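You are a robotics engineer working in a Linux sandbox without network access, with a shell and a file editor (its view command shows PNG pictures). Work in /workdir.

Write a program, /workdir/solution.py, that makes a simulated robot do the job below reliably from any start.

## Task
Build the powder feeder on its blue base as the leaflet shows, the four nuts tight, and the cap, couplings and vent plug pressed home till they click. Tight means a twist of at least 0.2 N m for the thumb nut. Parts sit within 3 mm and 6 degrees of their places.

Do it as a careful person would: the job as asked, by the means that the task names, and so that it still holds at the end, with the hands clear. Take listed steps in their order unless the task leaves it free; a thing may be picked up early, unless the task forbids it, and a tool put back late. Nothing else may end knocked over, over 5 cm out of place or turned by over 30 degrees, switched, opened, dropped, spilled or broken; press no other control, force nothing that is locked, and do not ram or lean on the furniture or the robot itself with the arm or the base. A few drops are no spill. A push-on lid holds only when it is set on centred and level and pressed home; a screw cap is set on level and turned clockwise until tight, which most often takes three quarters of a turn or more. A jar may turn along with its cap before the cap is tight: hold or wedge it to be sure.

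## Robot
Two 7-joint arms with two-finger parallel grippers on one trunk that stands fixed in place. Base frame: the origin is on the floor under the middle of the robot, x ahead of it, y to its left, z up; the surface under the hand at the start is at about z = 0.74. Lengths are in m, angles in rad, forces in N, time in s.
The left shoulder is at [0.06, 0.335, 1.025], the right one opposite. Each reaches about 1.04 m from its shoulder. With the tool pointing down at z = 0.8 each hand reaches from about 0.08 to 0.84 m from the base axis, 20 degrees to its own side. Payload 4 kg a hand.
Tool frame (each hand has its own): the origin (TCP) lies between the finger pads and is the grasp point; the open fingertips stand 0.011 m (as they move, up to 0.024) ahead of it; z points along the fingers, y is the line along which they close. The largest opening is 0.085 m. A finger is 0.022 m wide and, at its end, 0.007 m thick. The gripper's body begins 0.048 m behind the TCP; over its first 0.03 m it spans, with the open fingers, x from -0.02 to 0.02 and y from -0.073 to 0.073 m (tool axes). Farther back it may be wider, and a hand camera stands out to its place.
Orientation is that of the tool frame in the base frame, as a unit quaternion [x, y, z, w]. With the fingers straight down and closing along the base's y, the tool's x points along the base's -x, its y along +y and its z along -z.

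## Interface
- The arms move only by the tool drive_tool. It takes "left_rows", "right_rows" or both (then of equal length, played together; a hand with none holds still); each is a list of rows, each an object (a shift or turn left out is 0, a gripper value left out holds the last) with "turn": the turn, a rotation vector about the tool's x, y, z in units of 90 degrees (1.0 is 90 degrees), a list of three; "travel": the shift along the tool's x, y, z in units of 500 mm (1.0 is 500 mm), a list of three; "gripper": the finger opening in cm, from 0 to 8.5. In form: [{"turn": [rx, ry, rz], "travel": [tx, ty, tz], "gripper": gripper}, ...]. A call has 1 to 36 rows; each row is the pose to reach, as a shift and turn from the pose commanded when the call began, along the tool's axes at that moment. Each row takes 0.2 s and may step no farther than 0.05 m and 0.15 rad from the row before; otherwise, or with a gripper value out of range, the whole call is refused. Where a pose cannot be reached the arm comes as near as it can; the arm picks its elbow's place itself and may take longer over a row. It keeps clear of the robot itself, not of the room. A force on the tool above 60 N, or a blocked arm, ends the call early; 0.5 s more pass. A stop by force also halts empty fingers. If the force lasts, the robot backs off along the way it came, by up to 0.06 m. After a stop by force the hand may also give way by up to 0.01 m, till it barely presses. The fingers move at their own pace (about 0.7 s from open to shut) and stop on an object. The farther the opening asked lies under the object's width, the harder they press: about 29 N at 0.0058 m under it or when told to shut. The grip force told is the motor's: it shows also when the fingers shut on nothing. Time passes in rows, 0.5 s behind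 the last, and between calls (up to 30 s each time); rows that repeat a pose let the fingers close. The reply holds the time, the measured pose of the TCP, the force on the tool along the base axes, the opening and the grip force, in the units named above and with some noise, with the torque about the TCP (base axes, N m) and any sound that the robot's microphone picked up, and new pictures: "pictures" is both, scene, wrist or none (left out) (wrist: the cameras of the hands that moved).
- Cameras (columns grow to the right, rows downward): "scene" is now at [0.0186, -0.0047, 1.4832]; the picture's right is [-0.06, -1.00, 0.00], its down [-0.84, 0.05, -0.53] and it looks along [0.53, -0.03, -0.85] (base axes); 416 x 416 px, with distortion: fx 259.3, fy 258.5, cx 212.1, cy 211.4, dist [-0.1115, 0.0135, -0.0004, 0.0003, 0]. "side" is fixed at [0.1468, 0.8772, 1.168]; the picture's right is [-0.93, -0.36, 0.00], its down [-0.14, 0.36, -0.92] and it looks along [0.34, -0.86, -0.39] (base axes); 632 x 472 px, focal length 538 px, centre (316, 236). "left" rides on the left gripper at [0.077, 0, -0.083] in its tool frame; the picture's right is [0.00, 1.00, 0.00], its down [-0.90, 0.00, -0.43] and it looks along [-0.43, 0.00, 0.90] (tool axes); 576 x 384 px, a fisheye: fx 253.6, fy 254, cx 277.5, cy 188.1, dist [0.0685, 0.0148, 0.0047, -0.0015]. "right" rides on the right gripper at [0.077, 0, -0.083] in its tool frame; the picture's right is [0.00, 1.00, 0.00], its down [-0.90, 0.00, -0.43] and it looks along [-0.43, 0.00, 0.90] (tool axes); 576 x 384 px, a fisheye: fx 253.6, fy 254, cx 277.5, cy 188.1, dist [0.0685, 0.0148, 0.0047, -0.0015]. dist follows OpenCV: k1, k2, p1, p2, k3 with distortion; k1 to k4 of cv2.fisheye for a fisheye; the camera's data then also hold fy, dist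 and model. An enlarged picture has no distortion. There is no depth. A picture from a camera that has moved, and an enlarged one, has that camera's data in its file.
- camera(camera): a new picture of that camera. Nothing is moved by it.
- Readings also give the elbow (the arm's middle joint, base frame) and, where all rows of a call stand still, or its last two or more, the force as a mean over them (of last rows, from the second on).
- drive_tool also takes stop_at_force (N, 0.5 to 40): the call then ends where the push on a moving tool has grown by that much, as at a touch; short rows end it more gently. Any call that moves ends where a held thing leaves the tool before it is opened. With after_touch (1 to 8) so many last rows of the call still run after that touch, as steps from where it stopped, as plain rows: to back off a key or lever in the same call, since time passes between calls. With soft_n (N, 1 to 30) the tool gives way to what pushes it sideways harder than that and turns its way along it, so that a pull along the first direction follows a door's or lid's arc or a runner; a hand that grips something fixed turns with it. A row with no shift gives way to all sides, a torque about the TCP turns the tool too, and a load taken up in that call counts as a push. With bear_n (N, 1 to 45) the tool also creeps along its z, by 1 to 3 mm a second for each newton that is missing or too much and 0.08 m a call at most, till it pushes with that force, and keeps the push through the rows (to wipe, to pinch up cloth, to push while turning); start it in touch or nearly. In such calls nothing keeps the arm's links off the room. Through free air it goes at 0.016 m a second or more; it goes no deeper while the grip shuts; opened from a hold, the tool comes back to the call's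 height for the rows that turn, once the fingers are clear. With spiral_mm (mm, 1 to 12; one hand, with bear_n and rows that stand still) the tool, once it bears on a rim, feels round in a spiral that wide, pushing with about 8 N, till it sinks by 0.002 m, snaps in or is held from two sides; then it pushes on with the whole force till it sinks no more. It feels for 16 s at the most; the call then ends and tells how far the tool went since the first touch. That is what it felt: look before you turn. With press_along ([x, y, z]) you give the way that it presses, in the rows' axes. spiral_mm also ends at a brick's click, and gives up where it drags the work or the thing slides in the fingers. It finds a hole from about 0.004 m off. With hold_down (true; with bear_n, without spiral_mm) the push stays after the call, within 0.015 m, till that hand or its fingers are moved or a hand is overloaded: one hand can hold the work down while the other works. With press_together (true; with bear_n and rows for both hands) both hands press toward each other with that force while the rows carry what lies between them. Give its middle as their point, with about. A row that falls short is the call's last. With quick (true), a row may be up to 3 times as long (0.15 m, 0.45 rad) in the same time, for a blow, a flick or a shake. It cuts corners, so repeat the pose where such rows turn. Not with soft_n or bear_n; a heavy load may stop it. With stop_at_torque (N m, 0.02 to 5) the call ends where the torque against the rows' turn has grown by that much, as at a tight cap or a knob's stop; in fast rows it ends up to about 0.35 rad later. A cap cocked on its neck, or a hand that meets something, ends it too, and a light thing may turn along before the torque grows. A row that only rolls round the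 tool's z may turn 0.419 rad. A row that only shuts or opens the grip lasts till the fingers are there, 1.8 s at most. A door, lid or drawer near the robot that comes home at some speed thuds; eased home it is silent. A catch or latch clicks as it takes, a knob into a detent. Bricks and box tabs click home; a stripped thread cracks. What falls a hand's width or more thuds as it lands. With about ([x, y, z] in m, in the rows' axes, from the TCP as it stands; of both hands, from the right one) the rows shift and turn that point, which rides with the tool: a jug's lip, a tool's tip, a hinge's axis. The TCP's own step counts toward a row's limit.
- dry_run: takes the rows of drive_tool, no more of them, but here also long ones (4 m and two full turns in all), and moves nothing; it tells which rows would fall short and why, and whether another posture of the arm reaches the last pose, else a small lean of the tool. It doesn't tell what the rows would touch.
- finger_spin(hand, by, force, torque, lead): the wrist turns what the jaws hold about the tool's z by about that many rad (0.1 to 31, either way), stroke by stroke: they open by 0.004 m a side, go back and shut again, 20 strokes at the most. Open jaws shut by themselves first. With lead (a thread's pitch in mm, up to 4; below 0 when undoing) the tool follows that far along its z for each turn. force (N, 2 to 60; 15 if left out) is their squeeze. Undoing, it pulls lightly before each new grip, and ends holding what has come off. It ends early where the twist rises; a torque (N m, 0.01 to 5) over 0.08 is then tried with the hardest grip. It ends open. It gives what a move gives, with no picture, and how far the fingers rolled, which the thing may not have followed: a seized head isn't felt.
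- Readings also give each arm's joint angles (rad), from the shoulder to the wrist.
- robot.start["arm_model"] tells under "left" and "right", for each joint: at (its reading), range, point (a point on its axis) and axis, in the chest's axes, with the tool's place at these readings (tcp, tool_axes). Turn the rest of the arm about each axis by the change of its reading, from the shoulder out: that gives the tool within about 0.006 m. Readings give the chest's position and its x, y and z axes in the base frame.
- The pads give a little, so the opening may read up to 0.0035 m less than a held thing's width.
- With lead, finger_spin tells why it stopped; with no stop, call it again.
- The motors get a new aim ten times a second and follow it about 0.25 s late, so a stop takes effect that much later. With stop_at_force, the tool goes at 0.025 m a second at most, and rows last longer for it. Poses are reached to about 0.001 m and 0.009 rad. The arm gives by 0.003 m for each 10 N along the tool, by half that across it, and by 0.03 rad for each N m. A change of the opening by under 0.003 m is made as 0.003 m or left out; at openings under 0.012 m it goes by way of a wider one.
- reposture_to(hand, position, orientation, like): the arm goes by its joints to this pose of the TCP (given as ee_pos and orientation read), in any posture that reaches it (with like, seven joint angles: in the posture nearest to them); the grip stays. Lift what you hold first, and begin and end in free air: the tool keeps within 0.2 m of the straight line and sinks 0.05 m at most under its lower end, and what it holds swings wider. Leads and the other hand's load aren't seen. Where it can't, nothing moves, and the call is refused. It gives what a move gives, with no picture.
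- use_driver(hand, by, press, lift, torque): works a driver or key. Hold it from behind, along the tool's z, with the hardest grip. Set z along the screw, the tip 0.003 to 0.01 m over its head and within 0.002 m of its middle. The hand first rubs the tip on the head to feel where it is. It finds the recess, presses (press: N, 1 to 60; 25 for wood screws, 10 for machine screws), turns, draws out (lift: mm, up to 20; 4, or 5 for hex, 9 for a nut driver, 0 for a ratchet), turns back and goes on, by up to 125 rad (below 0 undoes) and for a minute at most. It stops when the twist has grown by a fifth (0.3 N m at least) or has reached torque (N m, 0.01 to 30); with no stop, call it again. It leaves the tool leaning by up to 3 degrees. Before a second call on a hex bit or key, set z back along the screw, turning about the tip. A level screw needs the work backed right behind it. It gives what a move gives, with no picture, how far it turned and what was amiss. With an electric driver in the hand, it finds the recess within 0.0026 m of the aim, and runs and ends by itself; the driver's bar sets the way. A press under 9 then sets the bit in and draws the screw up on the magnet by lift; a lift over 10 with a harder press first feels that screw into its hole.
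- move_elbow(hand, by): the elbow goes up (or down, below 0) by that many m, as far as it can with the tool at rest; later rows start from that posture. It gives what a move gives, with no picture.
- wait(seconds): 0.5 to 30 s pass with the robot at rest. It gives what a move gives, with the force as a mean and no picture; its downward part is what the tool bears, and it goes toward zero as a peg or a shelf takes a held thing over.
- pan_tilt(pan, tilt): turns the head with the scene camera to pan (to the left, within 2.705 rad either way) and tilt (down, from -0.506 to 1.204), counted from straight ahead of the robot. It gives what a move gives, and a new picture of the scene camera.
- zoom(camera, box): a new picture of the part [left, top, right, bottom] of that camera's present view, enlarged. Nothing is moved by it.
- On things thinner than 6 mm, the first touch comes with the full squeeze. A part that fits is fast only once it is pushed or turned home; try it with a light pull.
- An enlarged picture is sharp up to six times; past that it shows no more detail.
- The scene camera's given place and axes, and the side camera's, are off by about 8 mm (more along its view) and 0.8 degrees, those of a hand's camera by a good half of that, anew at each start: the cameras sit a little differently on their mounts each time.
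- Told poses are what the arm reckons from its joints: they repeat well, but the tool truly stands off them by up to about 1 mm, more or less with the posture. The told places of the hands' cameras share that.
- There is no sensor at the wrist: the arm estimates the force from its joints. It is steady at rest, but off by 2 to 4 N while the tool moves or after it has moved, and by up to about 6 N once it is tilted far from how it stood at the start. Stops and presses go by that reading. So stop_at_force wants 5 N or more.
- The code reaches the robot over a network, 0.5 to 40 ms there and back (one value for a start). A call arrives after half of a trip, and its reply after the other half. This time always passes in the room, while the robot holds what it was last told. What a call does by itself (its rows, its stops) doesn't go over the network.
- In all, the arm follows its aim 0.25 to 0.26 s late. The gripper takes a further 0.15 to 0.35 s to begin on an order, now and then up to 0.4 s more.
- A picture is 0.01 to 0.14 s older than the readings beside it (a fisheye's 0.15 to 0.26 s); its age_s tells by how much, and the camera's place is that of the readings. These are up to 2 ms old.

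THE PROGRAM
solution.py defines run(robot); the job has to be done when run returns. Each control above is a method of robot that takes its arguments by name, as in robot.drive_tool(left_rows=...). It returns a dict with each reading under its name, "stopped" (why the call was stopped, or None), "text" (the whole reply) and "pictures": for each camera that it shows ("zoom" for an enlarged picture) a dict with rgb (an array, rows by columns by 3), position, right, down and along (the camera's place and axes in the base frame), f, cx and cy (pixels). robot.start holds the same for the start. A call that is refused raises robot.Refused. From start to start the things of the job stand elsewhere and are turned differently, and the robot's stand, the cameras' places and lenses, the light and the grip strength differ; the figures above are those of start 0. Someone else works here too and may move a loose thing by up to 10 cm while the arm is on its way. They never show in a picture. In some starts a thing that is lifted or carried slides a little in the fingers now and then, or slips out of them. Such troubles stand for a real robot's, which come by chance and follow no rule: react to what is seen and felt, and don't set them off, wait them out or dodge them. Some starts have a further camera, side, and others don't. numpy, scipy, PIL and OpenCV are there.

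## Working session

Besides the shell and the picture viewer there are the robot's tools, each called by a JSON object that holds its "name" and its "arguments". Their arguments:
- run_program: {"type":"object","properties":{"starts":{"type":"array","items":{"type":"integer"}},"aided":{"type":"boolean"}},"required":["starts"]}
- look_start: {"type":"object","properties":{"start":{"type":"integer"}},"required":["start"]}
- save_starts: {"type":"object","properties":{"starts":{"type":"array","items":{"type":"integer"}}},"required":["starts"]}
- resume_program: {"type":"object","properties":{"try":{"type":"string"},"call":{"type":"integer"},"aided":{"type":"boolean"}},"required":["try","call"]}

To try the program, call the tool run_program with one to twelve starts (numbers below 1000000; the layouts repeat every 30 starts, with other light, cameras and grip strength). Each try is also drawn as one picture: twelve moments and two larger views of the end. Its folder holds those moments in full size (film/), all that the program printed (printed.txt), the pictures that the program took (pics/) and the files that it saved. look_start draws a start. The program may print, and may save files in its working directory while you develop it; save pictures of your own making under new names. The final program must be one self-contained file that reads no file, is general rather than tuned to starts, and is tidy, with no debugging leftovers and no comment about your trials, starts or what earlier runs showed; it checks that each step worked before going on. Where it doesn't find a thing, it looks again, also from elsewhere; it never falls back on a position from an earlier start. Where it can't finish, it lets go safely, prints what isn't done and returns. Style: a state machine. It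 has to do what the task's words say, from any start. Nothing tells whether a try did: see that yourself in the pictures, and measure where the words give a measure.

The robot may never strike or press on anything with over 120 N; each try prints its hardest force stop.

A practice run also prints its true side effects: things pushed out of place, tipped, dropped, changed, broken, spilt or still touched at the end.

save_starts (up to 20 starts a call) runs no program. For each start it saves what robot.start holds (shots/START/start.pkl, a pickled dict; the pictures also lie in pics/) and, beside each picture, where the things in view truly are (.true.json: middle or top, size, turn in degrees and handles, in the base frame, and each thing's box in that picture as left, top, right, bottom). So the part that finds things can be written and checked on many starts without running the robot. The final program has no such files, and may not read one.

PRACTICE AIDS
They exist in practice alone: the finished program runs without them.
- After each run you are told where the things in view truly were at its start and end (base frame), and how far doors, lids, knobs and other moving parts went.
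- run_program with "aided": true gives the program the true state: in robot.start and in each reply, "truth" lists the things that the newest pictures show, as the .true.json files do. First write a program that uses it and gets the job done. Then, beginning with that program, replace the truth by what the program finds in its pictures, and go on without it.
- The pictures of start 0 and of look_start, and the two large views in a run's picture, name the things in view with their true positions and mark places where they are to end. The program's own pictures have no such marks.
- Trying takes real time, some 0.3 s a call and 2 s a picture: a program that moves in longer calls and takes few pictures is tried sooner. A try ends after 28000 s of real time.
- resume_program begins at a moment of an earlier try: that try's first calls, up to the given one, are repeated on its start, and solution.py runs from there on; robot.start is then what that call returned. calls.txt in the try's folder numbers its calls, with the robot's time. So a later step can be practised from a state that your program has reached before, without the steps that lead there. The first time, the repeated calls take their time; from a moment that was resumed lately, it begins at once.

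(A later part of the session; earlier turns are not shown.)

```bash
cd /workdir && cat src/60_job.py | sed -n 420,680p
```

```text
        return State.CHOOSE if self.surveyed else State.SURVEY

    def put_away(self):
        """Sets down what the hand holds."""
        self.adopt(self.planner(self.hop.thing).aside(self.hop), None)
        self.go(self.arm, self.hover())
        self.sink(self.hop.put, (-1.5,))
        self.release()
        return State.FINISH

    def finish(self):
        for arm in self.arms:
            try:
                if arm.load:
                    self.arm = arm
                    self.sink(raised(arm.pose, TABLE_Z - arm.pose[2, 3]), (0,))
                    self.let_go(arm.pose @ arm.load[1])
                self.travel(arm, arm.parked)
            except (Setback, self.robot.Refused) as trouble:
                print(f"The {arm.side} hand stays where it is: {trouble}")
        undone = dict.fromkeys(step.part for step in self.steps)
        print("Not done: " + ", ".join(undone) if undone else "The feeder is built.")
        return State.DONE

    # Planning

    def planner(self, thing=None, foreseen=()):
        return Planner(self.world, self.arms, self.shunned, thing, foreseen)

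    def first_hop(self, things, seat):
        """The first hop toward a seat; it clears away whatever lies on the part or hems it in."""
        best = Hop(math.inf)
        for hops in (1, 2, 3):
            for thing in things if best.cost > (hops - 1) * (HOP_COST + 1.5) else ():
                extra = HOP_COST * bool(self.world.burden(thing))
                hop = self.planner(thing).way(thing.pose, seat, hops, best.cost - extra)
                best = cheapest([best, replace(hop, cost=hop.cost + extra)])
        if best.arm:
            burden = self.world.burden(best.thing)
            return self.planner(burden).aside() if burden else best
        gaps = {other: np.linalg.norm(other.middle - things[0].middle) - other.kind.model.radius
                for other in self.world.things if other.loose and other is not things[0]}
        neighbours = sorted((other for other in gaps if gaps[other] < 90), key=gaps.get)
        if not neighbours and not self.shunned:
            self.world.doubt(things[0])
        return cheapest([self.planner(other).aside() for other in neighbours[:1]])

    def adopt(self, hop, state):
        if not hop.arm:
            self.shunned = []
            raise Setback("there is no grip for the part")
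        self.hop, self.arm = hop, hop.arm
        if state is State.INSPECT:
            hop.thing.pose = hop.hold.start
        return state

    def next_step(self):
        self.steps.pop(0)
        self.setbacks, self.rounds, self.misses, self.shunned = 0, 0, 0, []
        return State.CHOOSE

    def miss_receiver(self, receiver):
        """At first the whole feeder is looked for. If that does not help, the receiver has come off it."""
        self.misses += 1
        if self.misses < 3 or not receiver.fitted or receiver is self.world.feeder:
            return self.world.lose(receiver)
        self.steps = list(itertools.dropwhile(lambda step: step.part != receiver.kind.name, STEPS))
        for thing in (self.world.named(step.part) for step in self.steps):
            thing.lost, thing.fitted = thing.lost or thing.fitted, False
        self.misses = 0

    def holding(self):
        return any(arm.load for arm in self.arms)

    def hover(self):
        return raised(self.hop.put, self.hop.seat.entry + HOVER)

    def near_seat(self):
        return np.linalg.norm((place(self.hop.arm.pose) - place(self.hop.put))[:2]) < 15

    def grip_point(self):
        return apply(self.hop.take, Z * (fingertip(self.hop.hold.width) - BITE))

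    # Moving

    def go(self, arm, goal, opening=None):
        """Takes one hand to a pose with its arm in the usual posture, and the other hand out of the way."""
        for other in self.arms:
            if other is not arm and other.miss(other.parked) > 20:
                self.travel(other, other.parked)
        self.travel(arm, goal, opening)
        if arm.twisted:
            self.untwist(arm, goal)
            self.travel(arm, goal)

    def travel(self, arm, goal, opening=None):
        goal = arm.within_reach(goal)
        for attempt in range(3):
            if attempt == 2 or attempt and arm.twisted:
                self.untwist(arm, goal)
            self.follow_route(arm, goal, opening)
            if arm.miss(goal) < 4:
                return
        self.shunned.append((arm, goal))
        raise Setback(f"the {arm.side} arm does not reach its goal")

    def follow_route(self, arm, goal, opening=None):
        route = self.planner().route(arm, goal, max(opening or 0, arm.opening))
        if not route:
            self.shunned.append((arm, goal))
            raise Setback("there is no free way for the hand")
        arm.drive(route, opening)
        self.check_load()
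        if arm.stopped:
            raise Setback(f"the {arm.side} arm was stopped: {arm.stopped}")

    def untwist(self, arm, goal):
        """Rises clear of everything and swings to the usual posture over a goal."""
        start, end = self.planner().aloft(arm, (arm.pose, goal))
        self.follow_route(arm, start)
        if arm.pose[2, 3] > start[2, 3] - 15:
            arm.reposture(end)
            self.check_load()

    def sink(self, goal, heights):
        """Lowers the hand gently through heights above a pose; gives how far above it the hand ends."""
        for height in heights:
            if not self.arm.creep(raised(goal, height)):
                break
        self.check_load()
        return self.arm.pose[2, 3] - goal[2, 3]

    def note_load(self, held):
        """Records the pose of the part in the hand."""
        self.hop = replace(self.hop, hold=replace(self.hop.hold, held=held))
        self.hop.arm.load = self.hop.thing.kind.model, held

    def check_load(self):
        """Notices a part that has slipped out, and opens the fingers before they shut on something else."""
        hop = self.hop
        if not self.holding() or hop.arm.opening > max(hop.hold.width - 5, 1):
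            return
        arm, thing, over_seat = hop.arm, hop.thing, self.near_seat()
        thing.pose = arm.pose @ arm.load[1]
        thing.pose = hop.seat.pose if over_seat else raised(thing.pose, TABLE_Z - thing.heights[0])
        self.fell_on_seat = over_seat and hop.seat.finish in (Finish.SET, Finish.CLICK)
        thing.held, thing.lost, arm.load = False, not self.fell_on_seat, None
        arm.set_opening(hop.hold.width + 3)
        raise Setback(f"the {thing.kind.name} slipped out of the fingers")

    def let_go(self, pose):
        arm, thing = self.arm, self.hop.thing
        arm.set_opening(self.planner(thing).opening_for(arm.pose, self.hop.hold.width))
        thing.pose, thing.held, arm.load, self.regrip = pose, False, None, False

    # Measuring

    def visit(self, spot):
        """Four views that cover the table around a spot."""
        lookout = self.planner().lookout(spot)
        if lookout is None:
            return []
        self.arm, pose = lookout
        self.go(self.arm, pose, None if self.arm.load else WIDEST)
        return [view for dx, dy in itertools.product((-107, 107), (-100, 100))
                for view in self.arm.look((spot[0] + dx, spot[1] + dy, TABLE_Z), 140)]

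    def look_at(self, thing, point):
        """A view of a whole thing and, of a large one, a closer view around a point."""
        radius = thing.kind.model.radius
        return self.arm.look(thing.middle, radius + 10) + (self.arm.look(point, 34) if radius > 45 else [])

    def fit(self, thing, views, grid, yaws=(0,)):
        lean = 0.0 if thing.pose[2, 2] > 0.99999 else 0.04
        return refit(thing.kind.model, thing.pose, views, grid, (2, 2, 2, lean, lean, thing.yaw_play),
                     self.world.shapes(thing), [Z * yaw for yaw in yaws])

    def locate(self, thing, views):
        """The pose of a thing whose height is known; None if the views do not show it."""
        model, others = thing.kind.model, self.world.shapes(thing)
        yaws = np.arange(-4, 4.1, 1) * DEG if thing.kind.turns else [0]
        pose = refit(model, thing.pose, views, lattice(6, 0.75), (1, 1, 0, 0, 0, 0.6 * thing.yaw_play), others,
                     [Z * yaw for yaw in yaws])
        return pose if support(model, pose, views, others) >= SEEN else None

    def confirm(self, thing, point):
        """Takes a thing's pose from the earlier views and new ones; False if they do not agree."""
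        model, others = thing.kind.model, self.world.shapes(thing)
        sight, views = unit(point - self.views[0].eye), self.look_at(thing, point)
        if sum(len(Outline(view, model, thing.pose, others)) for view in views) < FEWEST_POINTS:
            return False
        axes = views[-1].pose[:3, :3]
        for reach in (4, 30):
            pose = self.fit(thing, self.views + views, lattice(reach, 0.6, [sight]))
            fit = support(model, pose, views, others)
            if fit < LIKELY:
                nudged = refit(model, pose, views, lattice(1.6, 0.4, axes.T[:2]), (1, 1, 0, 0, 0, 0), others, axes=axes)
                if (nudged_fit := support(model, nudged, views, others)) > fit + 0.1:
                    pose, fit = nudged, nudged_fit
            if fit > SEEN:
                self.world.found(thing, pose)
                self.views += views
                return True
        return False

    def stands_on_other_end(self, thing):
        """Turns the pose of a standing thing upside down if the views bear that out better."""
        model, others = thing.kind.model, self.world.shapes(thing)
        if 180 not in thing.kind.leans or abs(thing.pose[2, 2]) < 0.9:
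            return False
        flipped = replace(thing, pose=thing.pose @ frame(model.middle) @ turn_y(math.pi) @ frame(-model.middle))
        pose = self.fit(flipped, self.views, lattice(7, 0.6, [thing.sight]))
        if evidence(model, pose, self.views, others) < 1.08 * evidence(model, thing.pose, self.views, others):
            return False
        thing.pose = pose
        return True

    def measure_load(self):
        """Finds the part's pose in the hand; gives how far it has slid."""
        arm, kind, hold = self.arm, self.hop.thing.kind, self.hop.hold
        model, others = kind.model, self.world.shapes()
        views = arm.look(apply(arm.pose @ hold.held, model.middle), model.radius + 10, past_load=False)
        tool, spin = views[0].tool, 0.02 * bool(kind.turns)
        axes, pivot = tool[:3, :3], apply(tool, Z * (fingertip(hold.width) - BITE))
        pose = polish(model, tool @ hold.held, views, (0.3, 0.3, 0.1, 0.002, 0.02, spin), others, axes=axes)
        grid = lattice((8, 9), 0.8, (unit(np.cross(axes[:, 1], Z)), Z)) - 7 * Z
        angles = np.arange(-20, 20.1, min(100 / model.radius, 4))[:, None] * DEG
        for axis in (axes[:, 1], pose[:3, 2])[:1 + bool(kind.turns)]:
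            slid = refit(model, pose, views, grid, (1, 0.3, 1, 0.002, 0.05, spin), others, angles * axis, axes, pivot)
            pose = slid if evidence(model, slid, views, others) > 1.2 * evidence(model, pose, views, others) else pose
        least = SEEN + (-0.06 if kind.paint == "clear" else 0.04)
        if self.hop.seat.finish is not Finish.PARK and support(model, pose, views, others) < least:
            self.regrip = True
            raise Setback(f"the {kind.name} does not sit well in the hand")
        self.note_load(inverse(tool) @ pose)
        return apart(hold.held, self.hop.hold.held)

    def measure_nut(self):
        """How high the nut stands over the cover."""
        nut, cover, seat = self.hop.thing, self.world.cover, self.hop.seat
        views = self.look_at(cover, place(seat.pose) + 10 * Z)
        pose = self.locate(cover, views)
        if pose is None:
            raise Setback("the cover is not seen well")
        self.world.found(cover, pose)
        views, others = views[-1:], self.world.shapes(nut)
        pose = refit(NUT, seat.pose, views, Z * np.arange(-4, 17, 0.5)[:, None], (0.3, 0.3, 1, 0, 0, 0), others)
        if support(NUT, pose, views, others) < SEEN - 0.06:
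            if not nut.fitted:
                self.world.lose(nut)
            raise Setback("the nut is not seen on its stud")
        height = pose[2, 3] - seat.pose[2, 3]
        nut.pose = raised(seat.pose, height)
        return height


def run(robot):
    Job(robot).run()
```

```bash
cd /workdir && cat src/35_search.py
```

```text
# ---------------------------------------------------------------------------
# Finding things on the table
# ---------------------------------------------------------------------------

CELL = 3.0
GROUND = np.stack(np.meshgrid(np.arange(90, 1200, CELL), np.arange(-870, 960, CELL), TABLE_Z,
                              indexing="ij"), -1)[:, :, 0].astype(np.float32)
PLAUSIBLE, LIKELY, CERTAIN = 0.38, 0.52, 0.7


def peaks(values, gap, least):
    """Indices of the local maxima of a map, gap cells apart at least."""
    size = 2 * int(gap) + 1
    tops = (values >= cv2.dilate(values, np.ones((size, size), np.uint8))) & (values > least)
    return [tuple(index) for index in np.argwhere(tops)]


def inland(points, extent):
    """How far points lie within the table's edges, given its least and greatest x and y."""
    return np.minimum(points[..., :2] - extent[0], extent[1] - points[..., :2]).min(-1)


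def overlap(a, b):
    """Whether two shapes, (model, pose) pairs, would lie well inside each other."""
    (small, small_pose), (large, large_pose) = sorted((a, b), key=lambda shape: shape[0].radius)
    relative = inverse(large_pose) @ small_pose
    if np.linalg.norm(apply(relative, small.middle) - large.middle) > small.radius + large.radius:
        return False
    return np.mean(large.distance(apply(relative, small.skin[0])) < -2.5) > 0.3


@dataclass(eq=False)
class Find:
    """A pose at which a station seems to show a thing, and how well, from 0 to 1."""

    kind: Kind
    pose: np.ndarray
    station: object
    score: float

    @property
    def middle(self):
        return apply(self.pose, self.kind.model.middle)

    def claims(self, other):
        """Whether this find takes up the pixels that the other one rests on."""
        behind = other.station.along_sight(apply(other.pose, other.kind.model.skin[0]), 0.0)
        covered = hidden(other.station.eye, behind, [(self.kind.model, self.pose)])
        gap = np.linalg.norm(self.middle - other.middle)
        return covered.mean() > 0.4 or gap < 0.6 * min(self.kind.model.radius, other.kind.model.radius)


def best_find(finds):
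    return max(finds, key=lambda find: find.score)


class Sketches:
    """How a kind of thing looks from above in all its turns about its middle: points on its edges and its skin."""

    STEP, EDGE_POINTS, SKIN_POINTS = 18, 64, 16

    def __init__(self, kind):
        model, eye, rows = kind.model, 400 * Z, []
        for lean in np.arange(0, 181, self.STEP) * DEG:
            spins = round(360 / self.STEP * math.sin(lean) / kind.turns) if kind.turns else 1
            for spin in np.linspace(0, 2 * math.pi / max(kind.turns, 1), max(spins, 1), endpoint=False):
                pose = turn_y(lean) @ turn_z(spin) @ frame(-model.middle)
                points, along, _ = model.edges(apply(inverse(pose), eye), model.radius / 20)
                edges, skin = (np.flatnonzero(~hidden(eye, apply(pose, local), [(model, pose)]))
                               for local in (points, model.skin[0]))
                cells = np.column_stack([apply(pose, points[edges])[:, :2] // (model.radius / 10),
                                         edge_bins(along[edges] @ pose[:2, :3].T)])
                edges = edges[np.sort(np.unique(cells, axis=0, return_index=True)[1])]
                length = len(edges)
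                edges, skin = (seen[np.linspace(0, len(seen) - 1, count).astype(int)]
                               for seen, count in ((edges, self.EDGE_POINTS), (skin, self.SKIN_POINTS)))
                for roll in np.arange(0, 360, self.STEP) * DEG:
                    rolled = turn_z(roll) @ pose
                    rows.append((rolled, apply(rolled, points[edges]), apply(rolled, (points + along)[edges]),
                                 apply(rolled, model.skin[0][skin]), length))
        self.poses, self.edges, self.beyond, self.skin, self.lengths = map(np.array, zip(*rows))


sketches_of = functools.lru_cache(maxsize=3)(Sketches)


class Station:
    """The views from one place."""

    def __init__(self, views):
        self.views, self.eye, self.outlines = views, views[0].eye, {}

    def ground(self):
        """Which cells of the table's plane the views show, and their tints."""
        seen, tints = np.zeros(GROUND.shape[:2], bool), np.zeros((*GROUND.shape[:2], 4), np.float32)
        for view in self.views:
            shown = view.shows(GROUND.reshape(-1, 3)).reshape(seen.shape)
            tints[shown] = view.tint_at(GROUND[shown])
            seen |= shown
        return seen, tints

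    def paint_map(self, paint, area=True):
        seen, tints = self.ground
        found = np.zeros(seen.shape, np.float32)
        found[seen & area] = likeness(tints[seen & area], paint)
        return found

    def along_sight(self, points, z):
        """Where the sight lines through the points are at the height z."""
        return self.eye + (points - self.eye) * (z - self.eye[2]) / (points[..., 2:] - self.eye[2])

    def floor_behind(self, point, known):
        """The height at which the sight lines around a point of the table first meet something."""
        rays = point + lattice(50, 25) - self.eye
        hits = [solid.hit(apply(inverse(pose), self.eye), rays @ pose[:3, :3]).min()
                for model, pose in known for solid in model.solids]
        return self.eye[2] + min([1.0, *hits]) * rays[0, 2]

    def views_of(self, point, radius=0.0):
        return [view for view in self.views if view.contains(view.project(point), -radius * view.scale(point))]

    def share_shown(self, model, pose, known):
        points = apply(pose, model.skin[0][::3])
        return float(np.any([view.shows(points, known) for view in self.views], axis=0).mean())

    def outline(self, view, model, pose, known):
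        """The outline of one of the known things."""
        key = view, model, pose.tobytes()
        if key not in self.outlines:
            self.outlines[key] = Outline(view, model, pose, known)
        return self.outlines[key]

    def own_matches(self, view, model, pose, known):
        """How well a thing's outline lies on edges of a view. Those of known things count for nothing."""
        outline, middle = Outline(view, model, pose, known), apply(pose, model.middle)
        own = np.ones(len(outline), bool)
        for other, where in known:
            centre = apply(where, other.middle)
            if np.linalg.norm(self.along_sight(middle, centre[2]) - centre) < model.radius + other.radius:
                own &= ~outline.runs_along(self.outline(view, other, where, known))
        return outline.matches()[own] if 2 * own.sum() > len(own) else outline.matches() * own

    def judge(self, kind, pose, known):
        model = kind.model
        shown = self.share_shown(model, pose, known)
        if shown < 0.3 or any(overlap((model, pose), shape) for shape in known):
            return Find(kind, pose, self, 0.0)
        views = self.views_of(apply(pose, model.middle), model.radius)
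        colour = min(1, 0.2 + 1.3 * paint_match(model, pose, views, known))
        edges = mean_of([self.own_matches(view, model, pose, known) for view in views])
        usual = 1.0 if pose[2, 2] > -0.9 else 0.9
        return Find(kind, pose, self, edges * colour * min(1, 0.4 + shown) * usual)

    def best_of(self, kind, poses, known, reach, keep=1):
        """Shifts and fits the poses, and gives the likeliest one."""
        model = kind.model
        views = self.views_of(apply(poses[0], model.middle), 0.7 * model.radius)
        step = np.clip(model.radius / 14, 1.2, 6)
        grid = lattice(reach, step)
        scores = scan(model, poses, views, grid, step, known)
        fitted = [polish(model, frame(grid[scores[k].argmax()]) @ poses[k], views, (step, step, 0, 0, 0, 0.1),
                         known, reaches=(1.5 * step, 0.8 * step, 1.0, 0.5))
                  for k in np.argsort(-scores.max(1))[:keep]]
        return best_find([self.judge(kind, pose, known) for pose in fitted])

    def follow(self, kind, point, floor, known):
        """The best of the ways in which a thing may rest on the sight line through a point."""
        finds = []
        for rest in kind.rests:
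            spot = self.along_sight(point, floor + apply(rest, kind.model.middle)[2]) * [1, 1, 0] + floor * Z
            span = 360 if abs(rest[2, 2]) < 0.99 else 360 // kind.turns if kind.turns else 1
            yaws = np.arange(0, span, 6 if kind.model.radius > 80 else 12) * DEG
            finds.append(self.best_of(kind, [level(spot, yaw) @ rest for yaw in yaws], known,
                                      0.45 * kind.model.radius + 3, keep=2))
            if finds[-1].score > CERTAIN:
                break
        return best_find(finds)

    def unexplained(self, view, kind, known, extent, cell):
        """Maps, in cells of so many pixels, of a kind's paint and of the edges that nothing known accounts for."""
        pixels = np.dstack(np.meshgrid(*[np.arange(2, size, 4) for size in view.size]))
        points = view.on_level(pixels.reshape(-1, 2), TABLE_Z)
        open_table = view.shows(points, [shape for shape in known if shape[0] is LEAFLET])
        open_table &= inland(points, extent) > 0
        mask = cv2.erode(open_table.reshape(pixels.shape[:2]).astype(np.uint8), np.ones((7, 7), np.uint8))
        weight, angle = view.ridges
        weight = weight * (weight > 50) * cv2.resize(mask, tuple(view.size))
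        for shape in known:
            outline = self.outline(view, *shape, known)
            for u, v in outline.uv.astype(int).tolist():
                cv2.circle(weight, (u, v), round(2 + outline.scale), 0, -1)
        paint = cv2.resize(255 * likeness(view.tints - view.wood, kind.paint, True), tuple(view.size))
        maps = np.array([*edge_maps(weight, angle, max(round(0.7 * cell), 1)), paint], np.uint8)
        return maps[:, cell // 2::cell, cell // 2::cell]

    def glimpses(self, view, kind, known, extent):
        """Scores and rough poses, at any lean and height, of the best matches in each ninth of a view."""
        model, sketches = kind.model, sketches_of(kind)
        cell = max(round(np.clip(model.radius / 10, 1.5, 7) * view.scale(view.on_level(view.size / 2, TABLE_Z))), 2)
        half = math.ceil(view.size[0] / 6 / cell)
        maps = np.pad(self.unexplained(view, kind, known, extent, cell), [(0, 0), *[(2 * half, 2 * half)] * 2])
        windows = np.lib.stride_tricks.sliding_window_view(maps, (2 * half + 1,) * 2, axis=(1, 2))

        def mean(layers, pixels):
            u, v = np.clip(pixels // cell + half, 0, np.array(windows.shape[2:0:-1]) - 1).astype(int).T
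            return sum((windows[index] for index in zip(layers.T, v, u)), np.uint16(0)) / np.float32(255 * len(u))

        for centre in view.size * (lattice(1, 1)[:, :2] + 1.5) / 3:
            point = view.on_level(centre, TABLE_Z)
            if inland(point, extent) < -50:
                continue
            top = self.floor_behind(point, known) + 0.5 * model.radius
            for z in np.arange(TABLE_Z + 0.5 * model.radius, top + 20, 0.1 * (self.eye[2] - TABLE_Z)):
                facing = frame(self.along_sight(point, z)) @ swing(Z, self.eye - point)
                rows = np.flatnonzero(kind.tippy | (180 in kind.leans) | ((facing @ sketches.poses)[:, 2, 2] > -0.2))
                edges, beyond, skin = (view.project(apply(facing, points[rows]))
                                       for points in (sketches.edges, sketches.beyond, sketches.skin))
                scores = (mean(edge_bins(beyond - edges), edges) * sketches.lengths[rows, None, None] ** 0.5
                          * (0.3 + mean(np.full(skin.shape[:2], EDGE_BINS), skin))).reshape(len(rows), -1)
                for k in np.argsort(-scores.max(1))[:2]:
                    pixel = centre + cell * (np.array(divmod(scores[k].argmax(), 2 * half + 1))[::-1] - half)
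                    middle = view.on_level(pixel, z)
                    if inland(middle, extent) > 0:
                        yield scores[k].max(), frame(middle) @ swing(Z, self.eye - middle) @ sketches.poses[rows[k]]

    def tumble(self, kind, known, extent):
        """Finds of a kind at any lean and height; as it usually rests, if that fits no worse."""
        glimpses = sorted((glimpse for view in self.views for glimpse in self.glimpses(view, kind, known, extent)),
                          key=lambda glimpse: -glimpse[0])
        finds = []
        for _, pose in glimpses:
            middle = apply(pose, kind.model.middle)
            near = [find for find in finds if np.linalg.norm(self.along_sight(middle, find.middle[2]) - find.middle)
                    < 0.5 * kind.model.radius]
            if len(finds) < 10 and len(near) < 5 and all(find.score < CERTAIN for find in finds):
                finds.append(self.settle(kind, pose, known))
        if not finds or best_find(finds).score < PLAUSIBLE:
            return []
        find = best_find(finds)
        floor = apply(find.pose, kind.model.corners)[:, 2].min()
        return [best_find([find, self.follow(kind, find.middle, floor if floor > TABLE_Z + 6 else TABLE_Z, known)])]

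    def settle(self, kind, pose, known):
        """Fits a rough pose in all six freedoms. One that hangs in the air counts less."""
        model, middle = kind.model, apply(pose, kind.model.middle)
        views, step = self.views_of(middle, 0.7 * model.radius), np.clip(model.radius / 24, 0.8, 3)
        axes = swing(Z, self.eye - middle)[:3, :3]
        turns = lattice((7, 7, 7 * bool(kind.turns)), 7, pose[:3, :3].T) * DEG
        poses = [frame(middle) @ turn(vector) @ frame(-middle) @ pose for vector in turns]
        grid = lattice(3.5, 1, axes.T * [[step], [step], [0.02 * np.linalg.norm(self.eye - middle)]])
        scores = scan(model, poses, views, grid, step, known)
        best, nudge = np.unravel_index(scores.argmax(), scores.shape)
        pose = polish(model, frame(grid[nudge]) @ poses[best], views, (step, step, 8, 0.1, 0.1, 0.1), known,
                      reaches=(2 * step, 1.5 * step, step, 1.0, 0.7, 0.5), axes=axes)
        points = apply(pose, model.skin[0])
        gap = min([points[:, 2].min() - TABLE_Z,
                   *(other.distance(apply(inverse(where), points)).min() for other, where in known)])
        find = self.judge(kind, pose, known)
        return replace(find, score=0.93 * find.score / (1 + (gap / 18) ** 4))


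def table_extent(stations):
    """The table top's least and greatest x and y."""
    wood = np.max([station.paint_map("wood") for station in stations], axis=0) > 0.5
    labels, _ = ndimage.label(ndimage.binary_opening(wood, iterations=2))
    wood = labels == np.bincount(labels[labels > 0]).argmax()
    rows, columns = (np.flatnonzero(count > 0.2 * count.max()) for count in (wood.sum(1), wood.sum(0)))
    return GROUND[rows[0], columns[0], :2], GROUND[rows[-1], columns[-1], :2]


def find_leaflet(stations):
    """The leaflet's pose, from the straight line on which its paper meets the table."""
    count = np.sum([station.ground[0] for station in stations], axis=0).astype(np.float32)
    wood, white, grey = (sum(station.paint_map(paint) for station in stations) / np.maximum(count, 1)
                         for paint in ("wood", "white", "metal"))
    paper, seen = np.maximum(white, grey), np.minimum(count, 1)
    offsets = np.stack(np.meshgrid(*[np.arange(-255, 256, CELL)] * 2, 0, indexing="ij"), -1)[:, :, 0]

    def mean(values, area):
        total, shown = (cv2.filter2D(image, -1, area / area.sum(), borderType=cv2.BORDER_CONSTANT)
                        for image in (values, seen))
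        return total / np.maximum(shown, 0.5)

    best, found = 0.4, None
    for yaw in np.arange(-21, 21.1, 1.5) * DEG:
        behind, aside = offsets @ bearing(yaw), np.abs(offsets @ bearing(yaw + 90 * DEG)) - LEAFLET_WIDTH / 2
        score = (mean(paper, (aside < 0) & (np.abs(behind - 8) < 8))
                 * mean(wood, (aside < 0) & (np.abs(behind + 8) < 8))
                 * mean(paper, (aside < 0) & (np.abs(behind - 80) < 60))
                 * (0.2 + mean(wood, (np.abs(aside - 20) < 15) & (np.abs(behind - 8) < 8))))
        if score.max() > best:
            best, spot = score.max(), GROUND[np.unravel_index(score.argmax(), score.shape)]
            found = level(spot, yaw) @ turn_y(LEAFLET_LEAN)
    return found


class Search:
    """Finds things in the views of some stations, among the shapes that are known."""

    def __init__(self, stations, known, extent):
        self.stations, self.known, self.extent = stations, [], extent
        self.bare = {station: station.ground[0] & (inland(GROUND, extent) > 0) for station in stations}
        for shape in known:
            self.explain(shape)

    def explain(self, shape):
        self.known.append(shape)
        for station, bare in self.bare.items():
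            bare[bare] = ~hidden(station.eye, GROUND[bare], [shape])

    def clues(self, kind, station):
        """Strength and place, on the table's plane, of what might be such a thing."""
        radius = kind.model.radius
        blobs = cv2.GaussianBlur(station.paint_map(kind.paint, self.bare[station]), (0, 0), 0.4 * radius / CELL)
        found = [(blobs[index], GROUND[index]) for index in peaks(blobs, 0.5 * radius / CELL, 0.1)]
        if kind.paint == "clear":
            found += [clue for view in station.views for clue in self.rim_clues(kind, station, view)]
        return found

    @staticmethod
    def rim_clues(kind, station, view):
        """Clues from edges alone, for an upright thing that has hardly any colour."""
        middle = view.on_level(view.size / 2, TABLE_Z)
        grid = lattice(0.55 * view.size[0] / view.scale(middle), CELL)
        side = math.isqrt(len(grid))
        scores = scan(kind.model, [level(middle)], [view], grid, CELL).astype(np.float32).reshape(side, side)
        middles = (middle + kind.model.middle + grid).reshape(side, side, 3)
        return [(3 * scores[index], station.along_sight(middles[index], TABLE_Z))
                for index in peaks(scores, 0.7 * kind.model.radius / CELL, 0.15)]

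    def second_opinion(self, find):
        """The find with its score averaged over all the stations that show its place."""
        scores, weights = [], []
        for station in self.stations:
            shown = station.share_shown(find.kind.model, find.pose, self.known)
            if station is find.station or shown > 0.6:
                seen = find if station is find.station else station.best_of(find.kind, [find.pose], self.known, 5)
                scores.append(seen.score)
                weights.append(shown ** 2 + 0.01)
        return replace(find, score=float(np.average(scores, weights=weights)))

    def right_way_round(self, find):
        """The find in that quarter turn in which its marks are seen."""
        model = find.kind.model
        marks = CONNECTOR if model is BASE else model

        def marks_seen(pose):
            others = [(model, pose), *self.known]
            seen = [station.views_of(place(pose), model.radius) for station in self.stations]
            return sum(support(marks, pose, views, others) * paint_match(marks, pose, views, others) for views in seen)

        pose = max((find.pose @ turn_z(k * 90 * DEG) for k in range(4)), key=marks_seen)
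        return find.station.judge(find.kind, pose, self.known)

    def candidates(self, kind, thorough, places=(), wanted=1, floor=TABLE_Z):
        """Finds of one kind: at the given places, at the clues and, if thorough, in any pose at all."""
        finds = [station.best_of(kind, [pose], self.known, 3)
                 for pose in places for station in self.stations if station.views_of(place(pose))]
        clues = [(strength * unit(station.eye - point)[2], station, point)
                 for station in self.stations for strength, point in self.clues(kind, station)]
        tries = 0
        for _, station, point in sorted(clues, key=lambda clue: -clue[0]):
            good = [find.middle for find in finds if find.score > CERTAIN]
            if len(good) >= wanted or tries >= 12 + 2 * wanted:
                break
            if all(np.linalg.norm(station.along_sight(point, middle[2]) - middle) > kind.model.radius
                   for middle in good):
                finds.append(station.follow(kind, point, floor, self.known))
                tries += 1
        if thorough and sum(find.score > CERTAIN and self.is_new(find) for find in finds) < wanted:
            finds += [find for station in self.stations for find in station.tumble(kind, self.known, self.extent)]
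        if finds and kind.turns == 1:
            finds = [self.right_way_round(best_find(finds))]
        return [self.second_opinion(find) for find in finds
                if find.score > PLAUSIBLE and inland(find.middle, self.extent) > -10 and self.is_new(find)]

    def is_new(self, find):
        """Whether a find is more than a second sight of a known thing."""
        return all(np.linalg.norm(apply(pose, model.middle) - find.middle) > 1.4 * model.radius
                   for model, pose in self.known if model is find.kind.model)


# ---------------------------------------------------------------------------
# What is known of the table
# ---------------------------------------------------------------------------


@dataclass(eq=False)
class Thing:
    """A thing, where it was last seen and from where. The fitted ones are built on the base."""

    kind: Kind
    pose: np.ndarray = None
    eye: np.ndarray = None
    lost: bool = True
    held: bool = False
    fitted: bool = False
    thread_left: float = 0.0

    @property
    def shape(self):
        return self.kind.model, self.pose

    @property
    def middle(self):
        return apply(self.pose, self.kind.model.middle)

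    @property
    def heights(self):
        """Its lowest and its highest z."""
        z = apply(self.pose, self.kind.model.corners)[:, 2]
        return z.min(), z.max()

    @property
    def sight(self):
        """The shift that takes it 1 mm higher on the line along which it was seen."""
        return (self.eye - self.middle) / (self.eye - self.middle)[2]

    @property
    def upright(self):
        return self.pose[2, 2] > 0.9

    @property
    def yaw_play(self):
        """How far a fit may turn it about the vertical; not at all where that would not show."""
        return 0.05 if self.kind.turns or abs(self.pose[2, 2]) < 0.9 else 0.0

    @property
    def loose(self):
        return bool(self.kind.grips) and not (self.lost or self.held or self.fitted)


class World:
    def __init__(self):
        self.things = [Thing(kind) for kind in KINDS.values() for _ in range(4 if kind.name == "nut" else 1)]
        self.rack, self.base, self.cover = self.named("rack"), self.named("base"), self.named("cover")
        self.base.fitted = True
        self.leaflet, self.mirages = None, []
        self.extent = GROUND[0, 0, :2], GROUND[-1, -1, :2]

    @property
    def feeder(self):
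        """The widest part of the feeder, by which the whole is told."""
        return self.cover if self.cover.fitted else self.base

    def named(self, name):
        return next(thing for thing in self.things if thing.kind.name == name)

    def tokens(self):
        """The things that can be told by their looks."""
        return [thing for thing in self.things if not thing.held and (thing is self.feeder or not thing.fitted)]

    def missing(self):
        return [thing for thing in self.tokens() if thing.lost]

    def shapes(self, *but):
        found = [thing.shape for thing in self.things if not (thing.lost or thing.held or thing in but)]
        return found if self.leaflet is None else [*found, (LEAFLET, self.leaflet)]

    def joined(self, thing):
        return [other for other in self.things if other is thing or other.fitted and thing.fitted]

    def found(self, thing, pose):
        """Takes a new pose of a thing; what is built on the base moves as one."""
        change = np.eye(4) if thing.pose is None else pose @ inverse(thing.pose)
        for other in self.joined(thing):
            other.pose, other.lost = pose if other is thing else change @ other.pose, False

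    def lose(self, thing):
        for other in self.joined(thing):
            other.lost = True

    def doubt(self, thing):
        """Takes a thing for lost, and asks for more proof before finding it in the same place again."""
        self.mirages.append((thing.kind, thing.middle))
        self.lose(thing)

    def burden(self, thing):
        """A loose thing that lies on top of this one, or None."""
        return next((other for other in self.things if other.loose and other is not thing
                     and other.heights[0] > thing.middle[2]
                     and np.linalg.norm((other.middle - thing.middle)[:2]) < thing.kind.model.radius), None)

    def fitted_at(self, kind, pose):
        return next((thing for thing in self.things if thing.kind is kind and thing.fitted
                     and np.linalg.norm(place(thing.pose) - place(pose)) < 20), None)

    def sockets(self, kind):
        return [] if self.rack.lost else [self.rack.pose @ socket for socket in kind.sockets]

    def likely_places(self, kind):
        return self.sockets(kind) + [thing.pose for thing in self.missing()
                                     if thing.kind is kind and thing.pose is not None]

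    def review(self, station):
        """Takes those things for lost that a station should show well and does not."""
        for thing in self.tokens():
            if not thing.lost and station.share_shown(*thing.shape, self.shapes(*self.joined(thing))) > 0.9:
                if station.best_of(thing.kind, [thing.pose], self.shapes(thing), 5).score < 0.6 * PLAUSIBLE:
                    self.lose(thing)

    def find_missing(self, stations, least, thorough=False):
        """Looks for the large things in turn, for the small ones together, and last for those under others."""
        search = Search(stations, self.shapes(), self.extent)
        for thing in self.missing():
            if thing.kind.model.radius > 45:
                floor = thing.pose[2, 3] if thing is self.cover and thing.fitted else TABLE_Z
                loose = bool(thing.kind.grips) and not thing.fitted
                self.assign(search, search.candidates(thing.kind, thorough and loose, floor=floor), least)
        kinds = [thing.kind for thing in self.missing() if thing.kind.model.radius <= 45]
        self.assign(search, [find for kind in dict.fromkeys(kinds) for find in
                             search.candidates(kind, thorough, self.likely_places(kind), kinds.count(kind))], least)
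        for top in self.things:
            if top.loose and not top.upright:
                self.find_beneath(top, search, least)

    def find_beneath(self, top, search, least):
        """Tries whether a lying thing rests on a missing flat one, and so is higher than it seemed."""
        for kind in dict.fromkeys(thing.kind for thing in self.missing() if thing.kind.flat):
            lifted = replace(top, pose=frame((TABLE_Z + kind.model.high[2] - top.heights[0]) * top.sight) @ top.pose)
            under, known = level((*lifted.middle[:2], TABLE_Z)), [*self.shapes(top), lifted.shape]
            finds = [station.best_of(kind, [under], known, 0.8 * kind.model.radius)
                     for station in search.stations if station.views_of(place(under))]
            if any(find.score > least and search.is_new(find) for find in finds):
                top.pose = lifted.pose
                return self.assign(search, [best_find(finds)], least)

    def assign(self, search, finds, least):
        taken = []
        for find in sorted(finds, key=lambda find: -find.score):
            thing = next((thing for thing in self.missing() if thing.kind is find.kind), None)
            doubt = sum(0.1 for kind, middle in self.mirages
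                        if kind is find.kind and np.linalg.norm(middle - find.middle) < 8)
            if thing and find.score > least + doubt and not any(other.claims(find) for other in taken):
                self.found(thing, find.pose)
                thing.eye = find.station.eye
                taken.append(find)
                search.explain(thing.shape)
```

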